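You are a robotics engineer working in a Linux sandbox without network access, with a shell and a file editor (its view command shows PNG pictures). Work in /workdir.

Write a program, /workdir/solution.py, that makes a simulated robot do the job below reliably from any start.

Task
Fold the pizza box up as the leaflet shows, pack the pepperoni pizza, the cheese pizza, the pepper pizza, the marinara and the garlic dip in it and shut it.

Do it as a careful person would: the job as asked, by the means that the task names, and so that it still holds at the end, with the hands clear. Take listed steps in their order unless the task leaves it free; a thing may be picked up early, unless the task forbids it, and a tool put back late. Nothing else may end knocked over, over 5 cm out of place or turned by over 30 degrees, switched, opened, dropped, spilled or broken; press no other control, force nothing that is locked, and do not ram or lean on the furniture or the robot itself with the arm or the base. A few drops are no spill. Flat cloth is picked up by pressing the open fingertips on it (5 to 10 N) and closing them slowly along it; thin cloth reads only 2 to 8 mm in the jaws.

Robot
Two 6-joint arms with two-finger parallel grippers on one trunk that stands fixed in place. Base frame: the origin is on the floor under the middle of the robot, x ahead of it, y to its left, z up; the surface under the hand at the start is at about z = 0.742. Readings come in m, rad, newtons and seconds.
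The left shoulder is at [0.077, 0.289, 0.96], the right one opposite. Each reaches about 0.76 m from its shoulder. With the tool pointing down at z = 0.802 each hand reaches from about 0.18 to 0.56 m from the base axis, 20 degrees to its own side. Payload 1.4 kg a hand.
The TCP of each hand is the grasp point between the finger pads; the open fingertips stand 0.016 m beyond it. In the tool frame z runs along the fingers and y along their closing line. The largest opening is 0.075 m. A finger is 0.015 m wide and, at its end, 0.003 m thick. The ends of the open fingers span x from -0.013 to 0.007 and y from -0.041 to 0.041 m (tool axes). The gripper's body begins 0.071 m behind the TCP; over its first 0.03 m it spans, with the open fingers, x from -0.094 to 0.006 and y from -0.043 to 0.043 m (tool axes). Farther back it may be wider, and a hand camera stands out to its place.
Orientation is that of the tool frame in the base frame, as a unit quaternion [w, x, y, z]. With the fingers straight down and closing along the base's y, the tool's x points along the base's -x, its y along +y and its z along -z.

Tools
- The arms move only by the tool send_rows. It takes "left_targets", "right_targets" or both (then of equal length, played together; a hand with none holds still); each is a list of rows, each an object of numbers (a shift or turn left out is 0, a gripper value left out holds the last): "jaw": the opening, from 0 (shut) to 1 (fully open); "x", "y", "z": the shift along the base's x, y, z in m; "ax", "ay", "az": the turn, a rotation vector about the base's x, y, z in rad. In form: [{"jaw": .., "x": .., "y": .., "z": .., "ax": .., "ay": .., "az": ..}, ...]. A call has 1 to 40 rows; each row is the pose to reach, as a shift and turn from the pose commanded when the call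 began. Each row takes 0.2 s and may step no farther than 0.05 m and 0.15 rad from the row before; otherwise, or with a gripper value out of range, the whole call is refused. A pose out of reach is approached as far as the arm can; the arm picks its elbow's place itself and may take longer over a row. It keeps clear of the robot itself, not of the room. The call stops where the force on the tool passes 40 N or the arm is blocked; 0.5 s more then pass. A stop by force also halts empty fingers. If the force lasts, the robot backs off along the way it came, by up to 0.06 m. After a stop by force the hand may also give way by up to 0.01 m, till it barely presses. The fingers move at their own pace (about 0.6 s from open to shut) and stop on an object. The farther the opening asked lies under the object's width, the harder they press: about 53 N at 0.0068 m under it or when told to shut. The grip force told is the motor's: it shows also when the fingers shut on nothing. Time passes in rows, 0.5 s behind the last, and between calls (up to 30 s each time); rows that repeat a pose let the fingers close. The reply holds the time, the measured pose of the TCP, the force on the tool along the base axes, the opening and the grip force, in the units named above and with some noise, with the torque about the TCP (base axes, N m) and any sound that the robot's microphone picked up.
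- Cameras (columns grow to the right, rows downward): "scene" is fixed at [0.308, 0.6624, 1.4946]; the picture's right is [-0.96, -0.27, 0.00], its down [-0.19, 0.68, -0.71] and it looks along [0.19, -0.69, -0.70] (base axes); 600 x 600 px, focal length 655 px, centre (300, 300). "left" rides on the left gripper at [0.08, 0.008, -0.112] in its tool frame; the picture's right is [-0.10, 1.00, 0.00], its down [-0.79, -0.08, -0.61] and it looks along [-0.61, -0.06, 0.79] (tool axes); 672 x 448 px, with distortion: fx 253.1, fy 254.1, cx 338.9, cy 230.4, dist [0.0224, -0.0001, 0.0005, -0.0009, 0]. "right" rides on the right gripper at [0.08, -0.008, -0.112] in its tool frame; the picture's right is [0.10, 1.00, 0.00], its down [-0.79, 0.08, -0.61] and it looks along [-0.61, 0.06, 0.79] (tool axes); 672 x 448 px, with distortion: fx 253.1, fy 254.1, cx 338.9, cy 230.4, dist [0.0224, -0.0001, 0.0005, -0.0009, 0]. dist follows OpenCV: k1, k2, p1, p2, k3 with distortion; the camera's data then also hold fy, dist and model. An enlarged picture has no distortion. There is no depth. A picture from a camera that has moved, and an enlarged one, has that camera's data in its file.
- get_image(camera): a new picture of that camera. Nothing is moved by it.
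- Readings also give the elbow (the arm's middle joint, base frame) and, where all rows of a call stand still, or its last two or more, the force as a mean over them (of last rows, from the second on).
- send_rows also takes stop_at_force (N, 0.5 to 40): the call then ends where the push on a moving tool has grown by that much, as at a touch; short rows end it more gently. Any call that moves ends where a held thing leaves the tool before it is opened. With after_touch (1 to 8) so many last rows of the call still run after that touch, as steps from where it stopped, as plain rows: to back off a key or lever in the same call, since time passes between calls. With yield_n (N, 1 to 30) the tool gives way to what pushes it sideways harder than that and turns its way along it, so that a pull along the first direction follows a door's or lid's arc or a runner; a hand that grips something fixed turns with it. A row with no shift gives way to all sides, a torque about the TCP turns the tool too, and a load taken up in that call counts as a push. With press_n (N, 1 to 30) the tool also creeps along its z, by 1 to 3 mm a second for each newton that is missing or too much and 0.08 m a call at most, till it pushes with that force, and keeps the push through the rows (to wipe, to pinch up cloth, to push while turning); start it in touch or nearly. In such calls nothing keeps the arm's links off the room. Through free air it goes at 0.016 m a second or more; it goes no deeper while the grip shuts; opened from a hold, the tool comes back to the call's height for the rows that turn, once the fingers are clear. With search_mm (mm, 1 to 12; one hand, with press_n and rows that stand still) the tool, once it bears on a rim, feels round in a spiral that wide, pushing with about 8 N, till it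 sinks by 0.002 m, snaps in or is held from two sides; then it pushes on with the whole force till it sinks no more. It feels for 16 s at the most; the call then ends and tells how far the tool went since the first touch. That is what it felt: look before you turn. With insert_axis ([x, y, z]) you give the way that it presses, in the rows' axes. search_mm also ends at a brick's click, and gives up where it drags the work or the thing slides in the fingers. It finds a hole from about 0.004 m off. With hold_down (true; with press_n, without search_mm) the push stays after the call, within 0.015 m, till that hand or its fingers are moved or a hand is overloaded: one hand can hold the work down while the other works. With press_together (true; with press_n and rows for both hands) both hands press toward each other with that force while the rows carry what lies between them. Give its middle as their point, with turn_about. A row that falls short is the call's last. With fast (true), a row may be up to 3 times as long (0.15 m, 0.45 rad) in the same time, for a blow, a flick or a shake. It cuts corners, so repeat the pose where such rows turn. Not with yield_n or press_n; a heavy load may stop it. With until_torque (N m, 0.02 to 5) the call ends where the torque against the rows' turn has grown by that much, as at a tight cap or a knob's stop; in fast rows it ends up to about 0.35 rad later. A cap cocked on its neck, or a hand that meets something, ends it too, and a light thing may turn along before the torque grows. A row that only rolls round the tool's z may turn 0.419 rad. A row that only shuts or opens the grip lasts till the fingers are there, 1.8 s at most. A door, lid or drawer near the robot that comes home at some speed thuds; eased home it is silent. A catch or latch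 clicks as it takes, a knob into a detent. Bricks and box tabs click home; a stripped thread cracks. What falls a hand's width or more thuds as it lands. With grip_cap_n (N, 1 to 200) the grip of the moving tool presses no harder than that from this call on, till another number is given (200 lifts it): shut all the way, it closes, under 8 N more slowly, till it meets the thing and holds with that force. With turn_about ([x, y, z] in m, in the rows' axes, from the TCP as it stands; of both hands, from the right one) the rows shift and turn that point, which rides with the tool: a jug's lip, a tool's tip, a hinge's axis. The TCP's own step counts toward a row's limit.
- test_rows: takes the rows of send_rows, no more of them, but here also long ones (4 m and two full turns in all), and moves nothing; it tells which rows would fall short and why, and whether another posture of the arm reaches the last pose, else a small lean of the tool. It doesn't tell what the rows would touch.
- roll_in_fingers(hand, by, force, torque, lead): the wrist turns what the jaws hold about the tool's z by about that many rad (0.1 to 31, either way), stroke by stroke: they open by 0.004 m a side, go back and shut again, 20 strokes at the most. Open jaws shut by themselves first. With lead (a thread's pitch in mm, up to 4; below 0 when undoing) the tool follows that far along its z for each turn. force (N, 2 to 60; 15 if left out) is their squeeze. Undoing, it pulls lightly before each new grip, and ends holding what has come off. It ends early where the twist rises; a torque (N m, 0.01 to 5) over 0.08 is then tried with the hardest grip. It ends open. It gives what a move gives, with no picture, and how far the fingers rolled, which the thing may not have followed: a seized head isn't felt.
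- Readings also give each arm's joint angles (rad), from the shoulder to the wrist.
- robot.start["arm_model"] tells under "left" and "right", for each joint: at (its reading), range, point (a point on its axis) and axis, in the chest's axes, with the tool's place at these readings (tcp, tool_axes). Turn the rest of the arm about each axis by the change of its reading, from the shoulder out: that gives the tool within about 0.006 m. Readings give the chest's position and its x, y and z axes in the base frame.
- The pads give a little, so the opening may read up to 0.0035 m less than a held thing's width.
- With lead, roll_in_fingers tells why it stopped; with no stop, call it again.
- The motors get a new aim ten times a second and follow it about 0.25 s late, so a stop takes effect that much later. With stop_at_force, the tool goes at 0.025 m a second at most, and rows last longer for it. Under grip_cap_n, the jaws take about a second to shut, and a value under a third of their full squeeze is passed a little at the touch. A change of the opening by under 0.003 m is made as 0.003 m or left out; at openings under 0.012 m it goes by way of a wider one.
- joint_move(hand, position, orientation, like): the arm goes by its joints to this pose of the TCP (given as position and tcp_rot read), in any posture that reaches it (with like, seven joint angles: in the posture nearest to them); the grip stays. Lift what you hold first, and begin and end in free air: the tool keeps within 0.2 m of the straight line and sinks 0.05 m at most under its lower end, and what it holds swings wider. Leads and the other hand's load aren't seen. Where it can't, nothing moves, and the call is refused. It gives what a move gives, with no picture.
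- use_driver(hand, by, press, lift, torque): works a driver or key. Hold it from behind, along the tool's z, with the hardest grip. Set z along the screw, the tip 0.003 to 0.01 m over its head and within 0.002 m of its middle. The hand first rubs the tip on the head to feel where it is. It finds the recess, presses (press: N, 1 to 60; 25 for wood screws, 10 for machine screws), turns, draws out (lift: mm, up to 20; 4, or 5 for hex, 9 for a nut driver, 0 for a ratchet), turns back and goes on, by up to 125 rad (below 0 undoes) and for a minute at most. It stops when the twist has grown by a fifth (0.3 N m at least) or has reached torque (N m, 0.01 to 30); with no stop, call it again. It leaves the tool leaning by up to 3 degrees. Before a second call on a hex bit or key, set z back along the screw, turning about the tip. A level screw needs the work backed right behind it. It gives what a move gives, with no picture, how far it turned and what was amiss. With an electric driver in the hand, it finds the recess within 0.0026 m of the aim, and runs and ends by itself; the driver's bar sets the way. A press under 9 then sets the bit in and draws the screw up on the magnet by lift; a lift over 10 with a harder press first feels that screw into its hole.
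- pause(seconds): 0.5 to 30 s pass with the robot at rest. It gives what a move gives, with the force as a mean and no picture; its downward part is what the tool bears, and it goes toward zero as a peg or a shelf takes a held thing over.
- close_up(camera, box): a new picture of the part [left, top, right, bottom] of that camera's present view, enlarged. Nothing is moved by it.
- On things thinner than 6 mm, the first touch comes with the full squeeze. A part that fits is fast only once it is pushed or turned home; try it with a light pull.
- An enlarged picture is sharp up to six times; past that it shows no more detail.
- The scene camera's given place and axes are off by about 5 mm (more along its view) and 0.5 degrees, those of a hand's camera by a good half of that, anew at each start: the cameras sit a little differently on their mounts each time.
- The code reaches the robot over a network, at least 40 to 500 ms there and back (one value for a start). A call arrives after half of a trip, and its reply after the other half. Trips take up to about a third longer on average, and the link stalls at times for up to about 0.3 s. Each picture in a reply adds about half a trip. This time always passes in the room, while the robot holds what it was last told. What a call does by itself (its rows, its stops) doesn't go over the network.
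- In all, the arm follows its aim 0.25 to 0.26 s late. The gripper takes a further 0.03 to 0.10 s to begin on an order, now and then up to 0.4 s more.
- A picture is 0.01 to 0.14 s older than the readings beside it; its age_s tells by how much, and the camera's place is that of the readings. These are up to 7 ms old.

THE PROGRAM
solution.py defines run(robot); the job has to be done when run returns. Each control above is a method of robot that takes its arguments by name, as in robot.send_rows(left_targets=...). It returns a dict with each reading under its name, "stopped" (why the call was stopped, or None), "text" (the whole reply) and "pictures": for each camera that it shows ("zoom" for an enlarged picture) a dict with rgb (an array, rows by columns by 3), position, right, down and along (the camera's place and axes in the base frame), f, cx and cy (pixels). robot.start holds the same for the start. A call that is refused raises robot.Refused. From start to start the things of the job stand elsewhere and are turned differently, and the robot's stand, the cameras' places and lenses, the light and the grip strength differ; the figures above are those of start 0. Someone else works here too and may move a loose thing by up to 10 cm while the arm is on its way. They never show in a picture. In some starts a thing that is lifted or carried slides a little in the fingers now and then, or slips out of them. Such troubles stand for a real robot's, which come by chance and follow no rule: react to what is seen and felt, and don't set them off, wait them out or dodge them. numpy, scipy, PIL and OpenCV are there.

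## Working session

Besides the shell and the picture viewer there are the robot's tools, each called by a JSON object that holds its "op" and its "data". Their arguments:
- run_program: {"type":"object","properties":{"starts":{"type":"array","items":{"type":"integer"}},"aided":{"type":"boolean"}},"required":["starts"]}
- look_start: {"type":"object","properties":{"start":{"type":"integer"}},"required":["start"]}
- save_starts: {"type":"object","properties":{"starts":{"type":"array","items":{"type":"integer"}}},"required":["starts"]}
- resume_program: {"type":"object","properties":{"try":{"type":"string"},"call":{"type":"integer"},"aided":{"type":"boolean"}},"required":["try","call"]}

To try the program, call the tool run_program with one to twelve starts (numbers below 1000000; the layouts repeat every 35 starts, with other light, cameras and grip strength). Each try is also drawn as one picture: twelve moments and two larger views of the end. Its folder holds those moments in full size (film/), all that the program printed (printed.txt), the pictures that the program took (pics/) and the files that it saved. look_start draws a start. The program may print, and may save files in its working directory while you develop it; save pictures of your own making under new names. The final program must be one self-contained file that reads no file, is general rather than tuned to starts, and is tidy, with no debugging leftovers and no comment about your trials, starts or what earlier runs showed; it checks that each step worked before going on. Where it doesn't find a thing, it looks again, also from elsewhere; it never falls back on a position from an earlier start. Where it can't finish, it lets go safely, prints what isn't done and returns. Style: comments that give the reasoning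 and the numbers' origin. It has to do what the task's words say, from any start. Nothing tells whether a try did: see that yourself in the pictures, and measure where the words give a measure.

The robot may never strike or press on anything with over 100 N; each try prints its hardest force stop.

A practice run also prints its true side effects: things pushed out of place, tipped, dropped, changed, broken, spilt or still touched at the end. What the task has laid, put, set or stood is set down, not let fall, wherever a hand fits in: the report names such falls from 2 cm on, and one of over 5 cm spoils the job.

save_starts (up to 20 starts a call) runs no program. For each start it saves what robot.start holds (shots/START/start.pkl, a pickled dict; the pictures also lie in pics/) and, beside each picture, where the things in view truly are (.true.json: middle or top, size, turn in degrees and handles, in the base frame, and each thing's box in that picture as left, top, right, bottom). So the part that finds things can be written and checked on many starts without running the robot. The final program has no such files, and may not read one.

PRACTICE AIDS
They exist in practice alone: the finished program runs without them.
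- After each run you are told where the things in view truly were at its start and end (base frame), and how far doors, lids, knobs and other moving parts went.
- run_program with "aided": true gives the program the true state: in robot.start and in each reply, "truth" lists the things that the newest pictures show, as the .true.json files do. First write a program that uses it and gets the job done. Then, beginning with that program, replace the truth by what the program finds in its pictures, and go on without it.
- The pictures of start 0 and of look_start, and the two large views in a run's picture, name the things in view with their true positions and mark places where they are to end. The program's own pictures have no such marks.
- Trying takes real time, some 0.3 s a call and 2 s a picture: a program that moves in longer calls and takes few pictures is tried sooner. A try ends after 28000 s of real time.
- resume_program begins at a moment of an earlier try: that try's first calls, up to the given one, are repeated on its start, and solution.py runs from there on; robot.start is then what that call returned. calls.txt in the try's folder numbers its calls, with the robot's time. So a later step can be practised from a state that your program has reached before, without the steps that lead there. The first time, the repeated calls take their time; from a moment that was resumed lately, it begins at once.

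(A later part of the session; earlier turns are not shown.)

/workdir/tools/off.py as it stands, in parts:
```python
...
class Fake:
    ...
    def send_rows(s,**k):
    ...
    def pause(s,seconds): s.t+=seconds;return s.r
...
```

View /workdir/v/m.png

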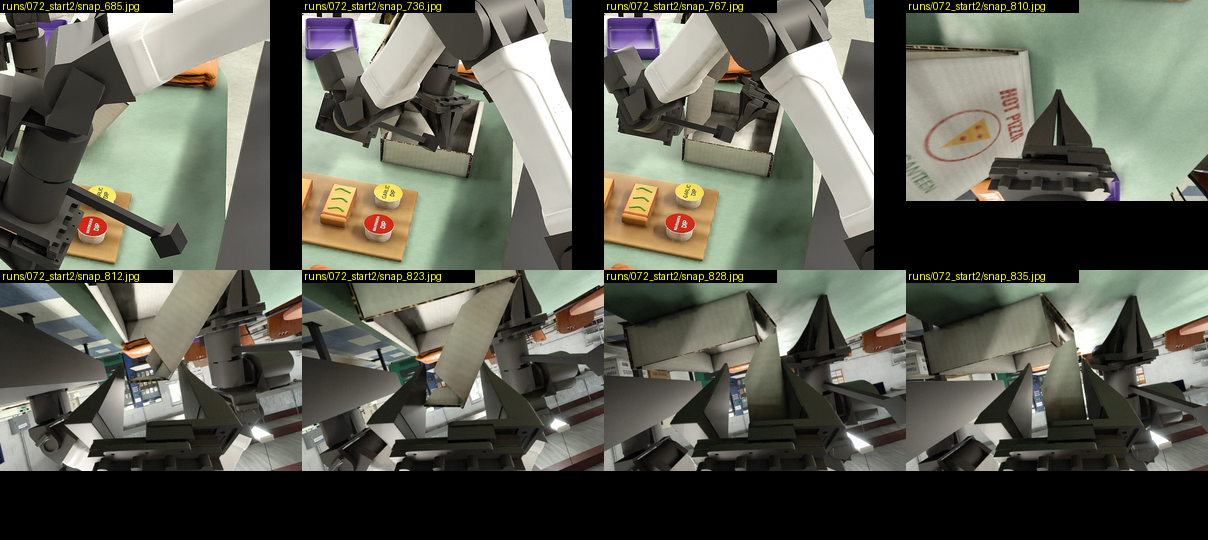

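```bash
cd /workdir && grep -n "dbox" runs/072_start2/log.txt | sed -e 's/  */ /g' | cut -c1-110 | tail -14 | head -9; cat > solution.py <<'E'
import time
def run(robot):
    f=open('log.txt','w')
    def T(n,g):
        t=time.time();g();f.write(f'{n} {time.time()-t:.1f}; ');f.flush()
    f.write(time.strftime('%H:%M:%S '))
    T('pause30',lambda:robot.pause(seconds=30))
    T('pause.5',lambda:robot.pause(seconds=.5))
    T('rows40',lambda:robot.send_rows(left_targets=[dict(z=i/1000) for i in range(40)]))
    T('rows1',lambda:robot.send_rows(left_targets=[dict(z=.001)]))
    T('img',lambda:robot.get_image(camera='left'))
    T('img',lambda:robot.get_image(camera='left'))
    f.write(time.strftime('%H:%M:%S\n'))
E
```

```text
36: look 099_right q=0.96 E dbox=[-11.9 -4.6 0.9 -1.1] 
38: look 115_right q=0.96 E dbox=[-11.4 -7.5 0.8 -0.9] T L=86 lfe=82 box=(408 -176 735 y3 t0)
52: look 160_right q=0.96 E dbox=[-12. -4.7 1. -0.9] 
54: look 172_right q=0.97 E dbox=[-10.1 -7.8 1. -0.7] T R=86 rbe=63
61: look 198_left q=0.97 E dbox=[-10.5 -5.3 0.5 -0.8] 
73: look 253_right q=0.96 E dbox=[-10. -8. -0.8 -1.2] T L=83 lbe=81 box=(408 -175 735 y3 t0)
173: look 593_right q=0.96 E dbox=[-11.3 -4.1 -0.2 -0.9] 
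188: look 631_right q=0.85/0.85rf E dbox=[-11.4 -6.8 -0.2 -0.6] 
204: look 672_right q=0.88 E dbox=[-13.1 -3.1 -0.3 -1.1] T front=90
```

{"op": "run_program", "data": {"starts": [1,3,4,6], "aided": true}}

```text
start 1: the program ran to its end; ended at 41 s after 6 calls; force stops 0; side effects: none; picture: runs/073_start1/film.png
truly, at the start (base frame, m): pizza box middle [0.388, -0.152, 0.734], turned -93.0 degrees; pepperoni pizza middle [0.556, 0.12, 0.75], turned -90.0 degrees; pizza box inside top [0.389, -0.152, 0.736], turned -93.0 degrees; cheese pizza middle [0.482, 0.121, 0.75], turned -88.0 degrees; pepper pizza middle [0.408, 0.122, 0.75], turned -91.0 degrees; marinara middle [0.337, 0.164, 0.751], turned -91.0 degrees; garlic dip middle [0.335, 0.084, 0.751], turned -91.0 degrees; pizza box front wall middle [0.287, -0.147, 0.734], turned to -0.0 degrees (shut 90.0, open 0.0); pizza box right side middle [0.382, -0.268, 0.734], turned to 0.0 degrees (shut 90.0, open 0.0); pizza box wall top middle [0.259, -0.146, 0.734], turned to -0.0 degrees (shut 90.0, open 0.0); pizza box right front ear middle [0.28, -0.263, 0.734], turned to -0.0 degrees (shut 90.0, open 0.0); pizza box inner wall middle [0.231, -0.144, 0.734], turned to 0.0 degrees (shut 90.0, open 0.0); pizza box back wall middle [0.489, -0.157, 0.734], turned to -0.0 degrees (shut 90.0, open 0.0); pizza box left side middle [0.394, -0.036, 0.734], turned to 0.0 degrees (shut 90.0, open 0.0); pizza box left front ear middle [0.291, -0.031, 0.734], turned to -0.0 degrees (shut 90.0, open 0.0); pizza box right back ear middle [0.483, -0.273, 0.734], turned to 0.0 degrees (shut 90.0, open 0.0)
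truly, at the end (base frame, m): pizza box middle [0.388, -0.152, 0.734], turned -93.0 degrees; pepperoni pizza middle [0.556, 0.12, 0.75], turned -90.0 degrees; pizza box inside top [0.389, -0.152, 0.736], turned -93.0 degrees; cheese pizza middle [0.482, 0.121, 0.75], turned -88.0 degrees; pepper pizza middle [0.408, 0.122, 0.75], turned -91.0 degrees; marinara middle [0.337, 0.164, 0.751], turned -91.0 degrees; garlic dip middle [0.335, 0.084, 0.751], turned -91.0 degrees; pizza box front wall middle [0.287, -0.147, 0.734], turned to -0.0 degrees (shut 90.0, open 0.0); pizza box right side middle [0.382, -0.268, 0.734], turned to 0.0 degrees (shut 90.0, open 0.0); pizza box wall top middle [0.259, -0.146, 0.734], turned to -0.0 degrees (shut 90.0, open 0.0); pizza box right front ear middle [0.28, -0.263, 0.734], turned to -0.0 degrees (shut 90.0, open 0.0); pizza box inner wall middle [0.231, -0.144, 0.734], turned to 0.0 degrees (shut 90.0, open 0.0); pizza box back wall middle [0.489, -0.157, 0.734], turned to -0.0 degrees (shut 90.0, open 0.0); pizza box left side middle [0.394, -0.036, 0.734], turned to 0.0 degrees (shut 90.0, open 0.0); pizza box left front ear middle [0.291, -0.031, 0.734], turned to -0.0 degrees (shut 90.0, open 0.0); pizza box right back ear middle [0.483, -0.273, 0.734], turned to 0.0 degrees (shut 90.0, open 0.0)
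truly, parts that move: pizza box front wall turns from 90 (shut) to 0 (open) degrees: -0 at the start, -0 to -0 on the way, -0 at the end; pizza box right side turns from 90 (shut) to 0 (open) degrees: 0 at the start, 0 to 0 on the way, 0 at the end; pizza box wall top turns from 90 (shut) to 0 (open) degrees: -0 at the start, -0 to -0 on the way, -0 at the end; pizza box right front ear turns from 90 (shut) to 0 (open) degrees: -0 at the start, -0 to -0 on the way, -0 at the end; pizza box inner wall turns from 90 (shut) to 0 (open) degrees: 0 at the start, 0 to 0 on the way, 0 at the end; pizza box back wall turns from 90 (shut) to 0 (open) degrees: -0 at the start, -0 to -0 on the way, -0 at the end; pizza box left side turns from 90 (shut) to 0 (open) degrees: 0 at the start, 0 to 0 on the way, 0 at the end; pizza box left front ear turns from 90 (shut) to 0 (open) degrees: -0 at the start, -0 to -0 on the way, -0 at the end

start 3: the program ran to its end; ended at 42 s after 6 calls; force stops 0; side effects: none; picture: runs/073_start3/film.png
truly, at the start (base frame, m): pizza box middle [0.332, -0.103, 0.75], turned -89.0 degrees; pepperoni pizza middle [0.594, 0.15, 0.766], turned -93.0 degrees; pizza box inside top [0.333, -0.103, 0.752], turned -89.0 degrees; cheese pizza middle [0.521, 0.155, 0.766], turned -91.0 degrees; pepper pizza middle [0.447, 0.16, 0.766], turned -94.0 degrees; marinara middle [0.378, 0.204, 0.767], turned -94.0 degrees; garlic dip middle [0.372, 0.125, 0.767], turned -94.0 degrees; pizza box front wall middle [0.23, -0.105, 0.75], turned to -0.0 degrees (shut 90.0, open 0.0); pizza box wall top middle [0.203, -0.105, 0.75], turned to -0.0 degrees (shut 90.0, open 0.0); pizza box left front ear middle [0.227, 0.011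, 0.75], turned to -0.0 degrees (shut 90.0, open 0.0); pizza box left side middle [0.33, 0.013, 0.75], turned to 0.0 degrees (shut 90.0, open 0.0); pizza box inner wall middle [0.175, -0.106, 0.75], turned to 0.0 degrees (shut 90.0, open 0.0); pizza box right front ear middle [0.231, -0.221, 0.75], turned to -0.0 degrees (shut 90.0, open 0.0); pizza box right side middle [0.334, -0.219, 0.75], turned to 0.0 degrees (shut 90.0, open 0.0); pizza box back wall middle [0.433, -0.101, 0.75], turned to -0.0 degrees (shut 90.0, open 0.0); pizza box left back ear middle [0.43, 0.015, 0.75], turned to 0.0 degrees (shut 90.0, open 0.0)
truly, at the end (base frame, m): pizza box middle [0.332, -0.103, 0.75], turned -89.0 degrees; pepperoni pizza middle [0.594, 0.15, 0.766], turned -93.0 degrees; pizza box inside top [0.333, -0.103, 0.752], turned -89.0 degrees; cheese pizza middle [0.521, 0.155, 0.766], turned -91.0 degrees; pepper pizza middle [0.447, 0.16, 0.766], turned -94.0 degrees; marinara middle [0.378, 0.204, 0.767], turned -94.0 degrees; garlic dip middle [0.372, 0.125, 0.767], turned -94.0 degrees; pizza box front wall middle [0.23, -0.105, 0.75], turned to -0.0 degrees (shut 90.0, open 0.0); pizza box wall top middle [0.203, -0.105, 0.75], turned to -0.0 degrees (shut 90.0, open 0.0); pizza box left front ear middle [0.227, 0.011, 0.75], turned to -0.0 degrees (shut 90.0, open 0.0); pizza box left side middle [0.33, 0.013, 0.75], turned to 0.0 degrees (shut 90.0, open 0.0); pizza box inner wall middle [0.175, -0.106, 0.75], turned to 0.0 degrees (shut 90.0, open 0.0); pizza box right front ear middle [0.231, -0.221, 0.75], turned to -0.0 degrees (shut 90.0, open 0.0); pizza box right side middle [0.334, -0.219, 0.75], turned to 0.0 degrees (shut 90.0, open 0.0); pizza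 box back wall middle [0.433, -0.101, 0.75], turned to -0.0 degrees (shut 90.0, open 0.0); pizza box left back ear middle [0.43, 0.015, 0.75], turned to 0.0 degrees (shut 90.0, open 0.0)
truly, parts that move: pizza box front wall turns from 90 (shut) to 0 (open) degrees: -0 at the start, -0 to -0 on the way, -0 at the end; pizza box wall top turns from 90 (shut) to 0 (open) degrees: -0 at the start, -0 to -0 on the way, -0 at the end; pizza box left front ear turns from 90 (shut) to 0 (open) degrees: -0 at the start, -0 to -0 on the way, -0 at the end; pizza box left side turns from 90 (shut) to 0 (open) degrees: 0 at the start, 0 to 0 on the way, 0 at the end; pizza box inner wall turns from 90 (shut) to 0 (open) degrees: 0 at the start, 0 to 0 on the way, 0 at the end; pizza box right front ear turns from 90 (shut) to 0 (open) degrees: -0 at the start, -0 to -0 on the way, -0 at the end; pizza box right side turns from 90 (shut) to 0 (open) degrees: 0 at the start, 0 to 0 on the way, 0 at the end; pizza box back wall turns from 90 (shut) to 0 (open) degrees: -0 at the start, -0 to -0 on the way, -0 at the end

start 4: the program ran to its end; ended at 42 s after 6 calls; force stops 0; side effects: none; picture: runs/073_start4/film.png
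truly, at the start (base frame, m): pizza box middle [0.402, -0.183, 0.742], turned -87.0 degrees; pepperoni pizza middle [0.569, 0.097, 0.758], turned -85.0 degrees; pizza box inside top [0.404, -0.183, 0.743], turned -87.0 degrees; cheese pizza middle [0.495, 0.091, 0.758], turned -83.0 degrees; pepper pizza middle [0.421, 0.086, 0.758], turned -86.0 degrees; marinara middle [0.346, 0.12, 0.759], turned -86.0 degrees; garlic dip middle [0.352, 0.04, 0.759], turned -86.0 degrees; pizza box left front ear middle [0.294, -0.072, 0.742], turned to -0.0 degrees (shut 90.0, open 0.0); pizza box front wall middle [0.301, -0.188, 0.742], turned to -0.0 degrees (shut 90.0, open 0.0); pizza box wall top middle [0.273, -0.19, 0.742], turned to -0.0 degrees (shut 90.0, open 0.0); pizza box left side middle [0.396, -0.067, 0.742], turned to 0.0 degrees (shut 90.0, open 0.0); wooden serving board middle [0.454, 0.088, 0.744], turned -86.0 degrees; pizza box inner wall middle [0.246, -0.191, 0.742], turned to 0.0 degrees (shut 90.0, open 0.0); orange t-shirt middle [0.35, 0.328, 0.767], its own corners (two of the hem, then the upper outer ends) [[0.378, 0.275, 0.746], [0.329, 0.296, 0.742], [0.382, 0.341, 0.742], [0.205, 0.311, 0.748]], the middle of its top edge [0.307, 0.363, 0.742], 20% lying open; pizza box left back ear middle [0.497, -0.063, 0.742], turned to 0.0 degrees (shut 90.0, open 0.0); pizza box right front ear middle [0.305, -0.304, 0.742], turned to -0.0 degrees (shut 90.0, open 0.0)
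truly, at the end (base frame, m): pizza box middle [0.402, -0.183, 0.742], turned -87.0 degrees; pepperoni pizza middle [0.569, 0.097, 0.758], turned -85.0 degrees; pizza box inside top [0.404, -0.183, 0.743], turned -87.0 degrees; cheese pizza middle [0.495, 0.091, 0.758], turned -83.0 degrees; pepper pizza middle [0.421, 0.086, 0.758], turned -86.0 degrees; marinara middle [0.346, 0.12, 0.759], turned -86.0 degrees; garlic dip middle [0.352, 0.04, 0.759], turned -86.0 degrees; pizza box left front ear middle [0.294, -0.072, 0.742], turned to -0.0 degrees (shut 90.0, open 0.0); pizza box front wall middle [0.301, -0.188, 0.742], turned to -0.0 degrees (shut 90.0, open 0.0); pizza box wall top middle [0.273, -0.19, 0.742], turned to -0.0 degrees (shut 90.0, open 0.0); pizza box left side middle [0.396, -0.067, 0.742], turned to 0.0 degrees (shut 90.0, open 0.0); pizza box inner wall middle [0.246, -0.191, 0.742], turned to 0.0 degrees (shut 90.0, open 0.0); wooden serving board middle [0.454, 0.088, 0.744], turned -86.0 degrees; orange t-shirt middle [0.35, 0.328, 0.767], its own corners (two of the hem, then the upper outer ends) [[0.378, 0.275, 0.746], [0.329, 0.296, 0.742], [0.382, 0.341, 0.742], [0.205, 0.311, 0.748]], the middle of its top edge [0.307, 0.363, 0.742], 20% lying open; pizza box left back ear middle [0.497, -0.063, 0.742], turned to 0.0 degrees (shut 90.0, open 0.0); pizza box right front ear middle [0.305, -0.304, 0.742], turned to -0.0 degrees (shut 90.0, open 0.0)
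truly, parts that move: pizza box left front ear turns from 90 (shut) to 0 (open) degrees: -0 at the start, -0 to -0 on the way, -0 at the end; pizza box front wall turns from 90 (shut) to 0 (open) degrees: -0 at the start, -0 to -0 on the way, -0 at the end; pizza box wall top turns from 90 (shut) to 0 (open) degrees: -0 at the start, -0 to -0 on the way, -0 at the end; pizza box left side turns from 90 (shut) to 0 (open) degrees: 0 at the start, 0 to 0 on the way, 0 at the end; pizza box inner wall turns from 90 (shut) to 0 (open) degrees: 0 at the start, 0 to 0 on the way, 0 at the end; pizza box left back ear turns from 90 (shut) to 0 (open) degrees: 0 at the start, 0 to 0 on the way, 0 at the end; pizza box right front ear turns from 90 (shut) to 0 (open) degrees: -0 at the start, -0 to -0 on the way, -0 at the end

start 6: the program ran to its end; ended at 39 s after 6 calls; force stops 0; side effects: none; picture: runs/073_start6/film.png
truly, at the start (base frame, m): pizza box middle [0.375, -0.102, 0.747], turned -97.0 degrees; pepperoni pizza middle [0.534, 0.157, 0.763], turned -84.0 degrees; pizza box inside top [0.377, -0.102, 0.748], turned -97.0 degrees; cheese pizza middle [0.46, 0.15, 0.763], turned -82.0 degrees; pepper pizza middle [0.387, 0.144, 0.763], turned -85.0 degrees; marinara middle [0.311, 0.178, 0.764], turned -85.0 degrees; garlic dip middle [0.318, 0.098, 0.764], turned -85.0 degrees; pizza box front wall middle [0.274, -0.09, 0.747], turned to -0.0 degrees (shut 90.0, open 0.0); pizza box wall top middle [0.247, -0.087, 0.747], turned to -0.0 degrees (shut 90.0, open 0.0); pizza box inner wall middle [0.22, -0.083, 0.747], turned to 0.0 degrees (shut 90.0, open 0.0); pizza box right front ear middle [0.259, -0.205, 0.747],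 turned to -0.0 degrees (shut 90.0, open 0.0); pizza box right side middle [0.361, -0.218, 0.747], turned to 0.0 degrees (shut 90.0, open 0.0); pizza box left front ear middle [0.287, 0.025, 0.747], turned to -0.0 degrees (shut 90.0, open 0.0); pizza box left side middle [0.389, 0.013, 0.747], turned to 0.0 degrees (shut 90.0, open 0.0); pizza box back wall middle [0.476, -0.114, 0.747], turned to -0.0 degrees (shut 90.0, open 0.0); pizza box right back ear middle [0.461, -0.229, 0.747], turned to 0.0 degrees (shut 90.0, open 0.0)
truly, at the end (base frame, m): pizza box middle [0.375, -0.102, 0.747], turned -97.0 degrees; pepperoni pizza middle [0.534, 0.157, 0.763], turned -84.0 degrees; pizza box inside top [0.377, -0.102, 0.748], turned -97.0 degrees; cheese pizza middle [0.46, 0.15, 0.763], turned -82.0 degrees; pepper pizza middle [0.387, 0.144, 0.763], turned -85.0 degrees; marinara middle [0.311, 0.178, 0.764], turned -85.0 degrees; garlic dip middle [0.318, 0.098, 0.764], turned -85.0 degrees; pizza box front wall middle [0.274, -0.09, 0.747], turned to -0.0 degrees (shut 90.0, open 0.0); pizza box wall top middle [0.247, -0.087, 0.747], turned to -0.0 degrees (shut 90.0, open 0.0); pizza box inner wall middle [0.22, -0.083, 0.747], turned to 0.0 degrees (shut 90.0, open 0.0); pizza box right front ear middle [0.259, -0.205, 0.747], turned to -0.0 degrees (shut 90.0, open 0.0); pizza box right side middle [0.361, -0.218, 0.747], turned to 0.0 degrees (shut 90.0, open 0.0); pizza box left front ear middle [0.287, 0.025, 0.747], turned to -0.0 degrees (shut 90.0, open 0.0); pizza box left side middle [0.389, 0.013, 0.747], turned to 0.0 degrees (shut 90.0, open 0.0); pizza box back wall middle [0.476, -0.114, 0.747], turned to -0.0 degrees (shut 90.0, open 0.0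); pizza box right back ear middle [0.461, -0.229, 0.747], turned to 0.0 degrees (shut 90.0, open 0.0)
truly, parts that move: pizza box front wall turns from 90 (shut) to 0 (open) degrees: -0 at the start, -0 to -0 on the way, -0 at the end; pizza box wall top turns from 90 (shut) to 0 (open) degrees: -0 at the start, -0 to -0 on the way, -0 at the end; pizza box inner wall turns from 90 (shut) to 0 (open) degrees: 0 at the start, 0 to 0 on the way, 0 at the end; pizza box right front ear turns from 90 (shut) to 0 (open) degrees: -0 at the start, -0 to -0 on the way, -0 at the end; pizza box right side turns from 90 (shut) to 0 (open) degrees: 0 at the start, 0 to 0 on the way, 0 at the end; pizza box left front ear turns from 90 (shut) to 0 (open) degrees: -0 at the start, -0 to -0 on the way, -0 at the end; pizza box left side turns from 90 (shut) to 0 (open) degrees: 0 at the start, 0 to 0 on the way, 0 at the end; pizza box back wall turns from 90 (shut) to 0 (open) degrees: -0 at the start, -0 to -0 on the way, -0 at the end
```

```bash
cd /workdir && cat runs/073*/log.txt
```

```text
07:32:27 pause30 20.0; pause.5 1.0; rows40 5.9; rows1 0.8; img 0.7; img 0.7; 07:32:56
07:32:27 pause30 18.6; pause.5 1.0; rows40 6.1; rows1 0.8; img 0.9; img 0.7; 07:32:55
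07:32:27 pause30 20.0; pause.5 1.1; rows40 5.9; rows1 0.9; img 0.8; img 0.9; 07:32:57
07:32:27 pause30 19.5; pause.5 1.0; rows40 4.3; rows1 0.7; img 0.7; img 0.6; 07:32:54
```

```bash
cd /workdir && wc -l src/*.py
```

```text
    80 src/01_geom.py
   128 src/02_box.py
    60 src/03_arm.py
    82 src/04_solids.py
    75 src/05_view.py
   331 src/06_belief.py
    56 src/07_find.py
   427 src/08_motion.py
   251 src/09_fold.py
   169 src/10_front.py
   148 src/11_lid.py
    82 src/14_main.py
    93 src/dev.py
  1982 total
```

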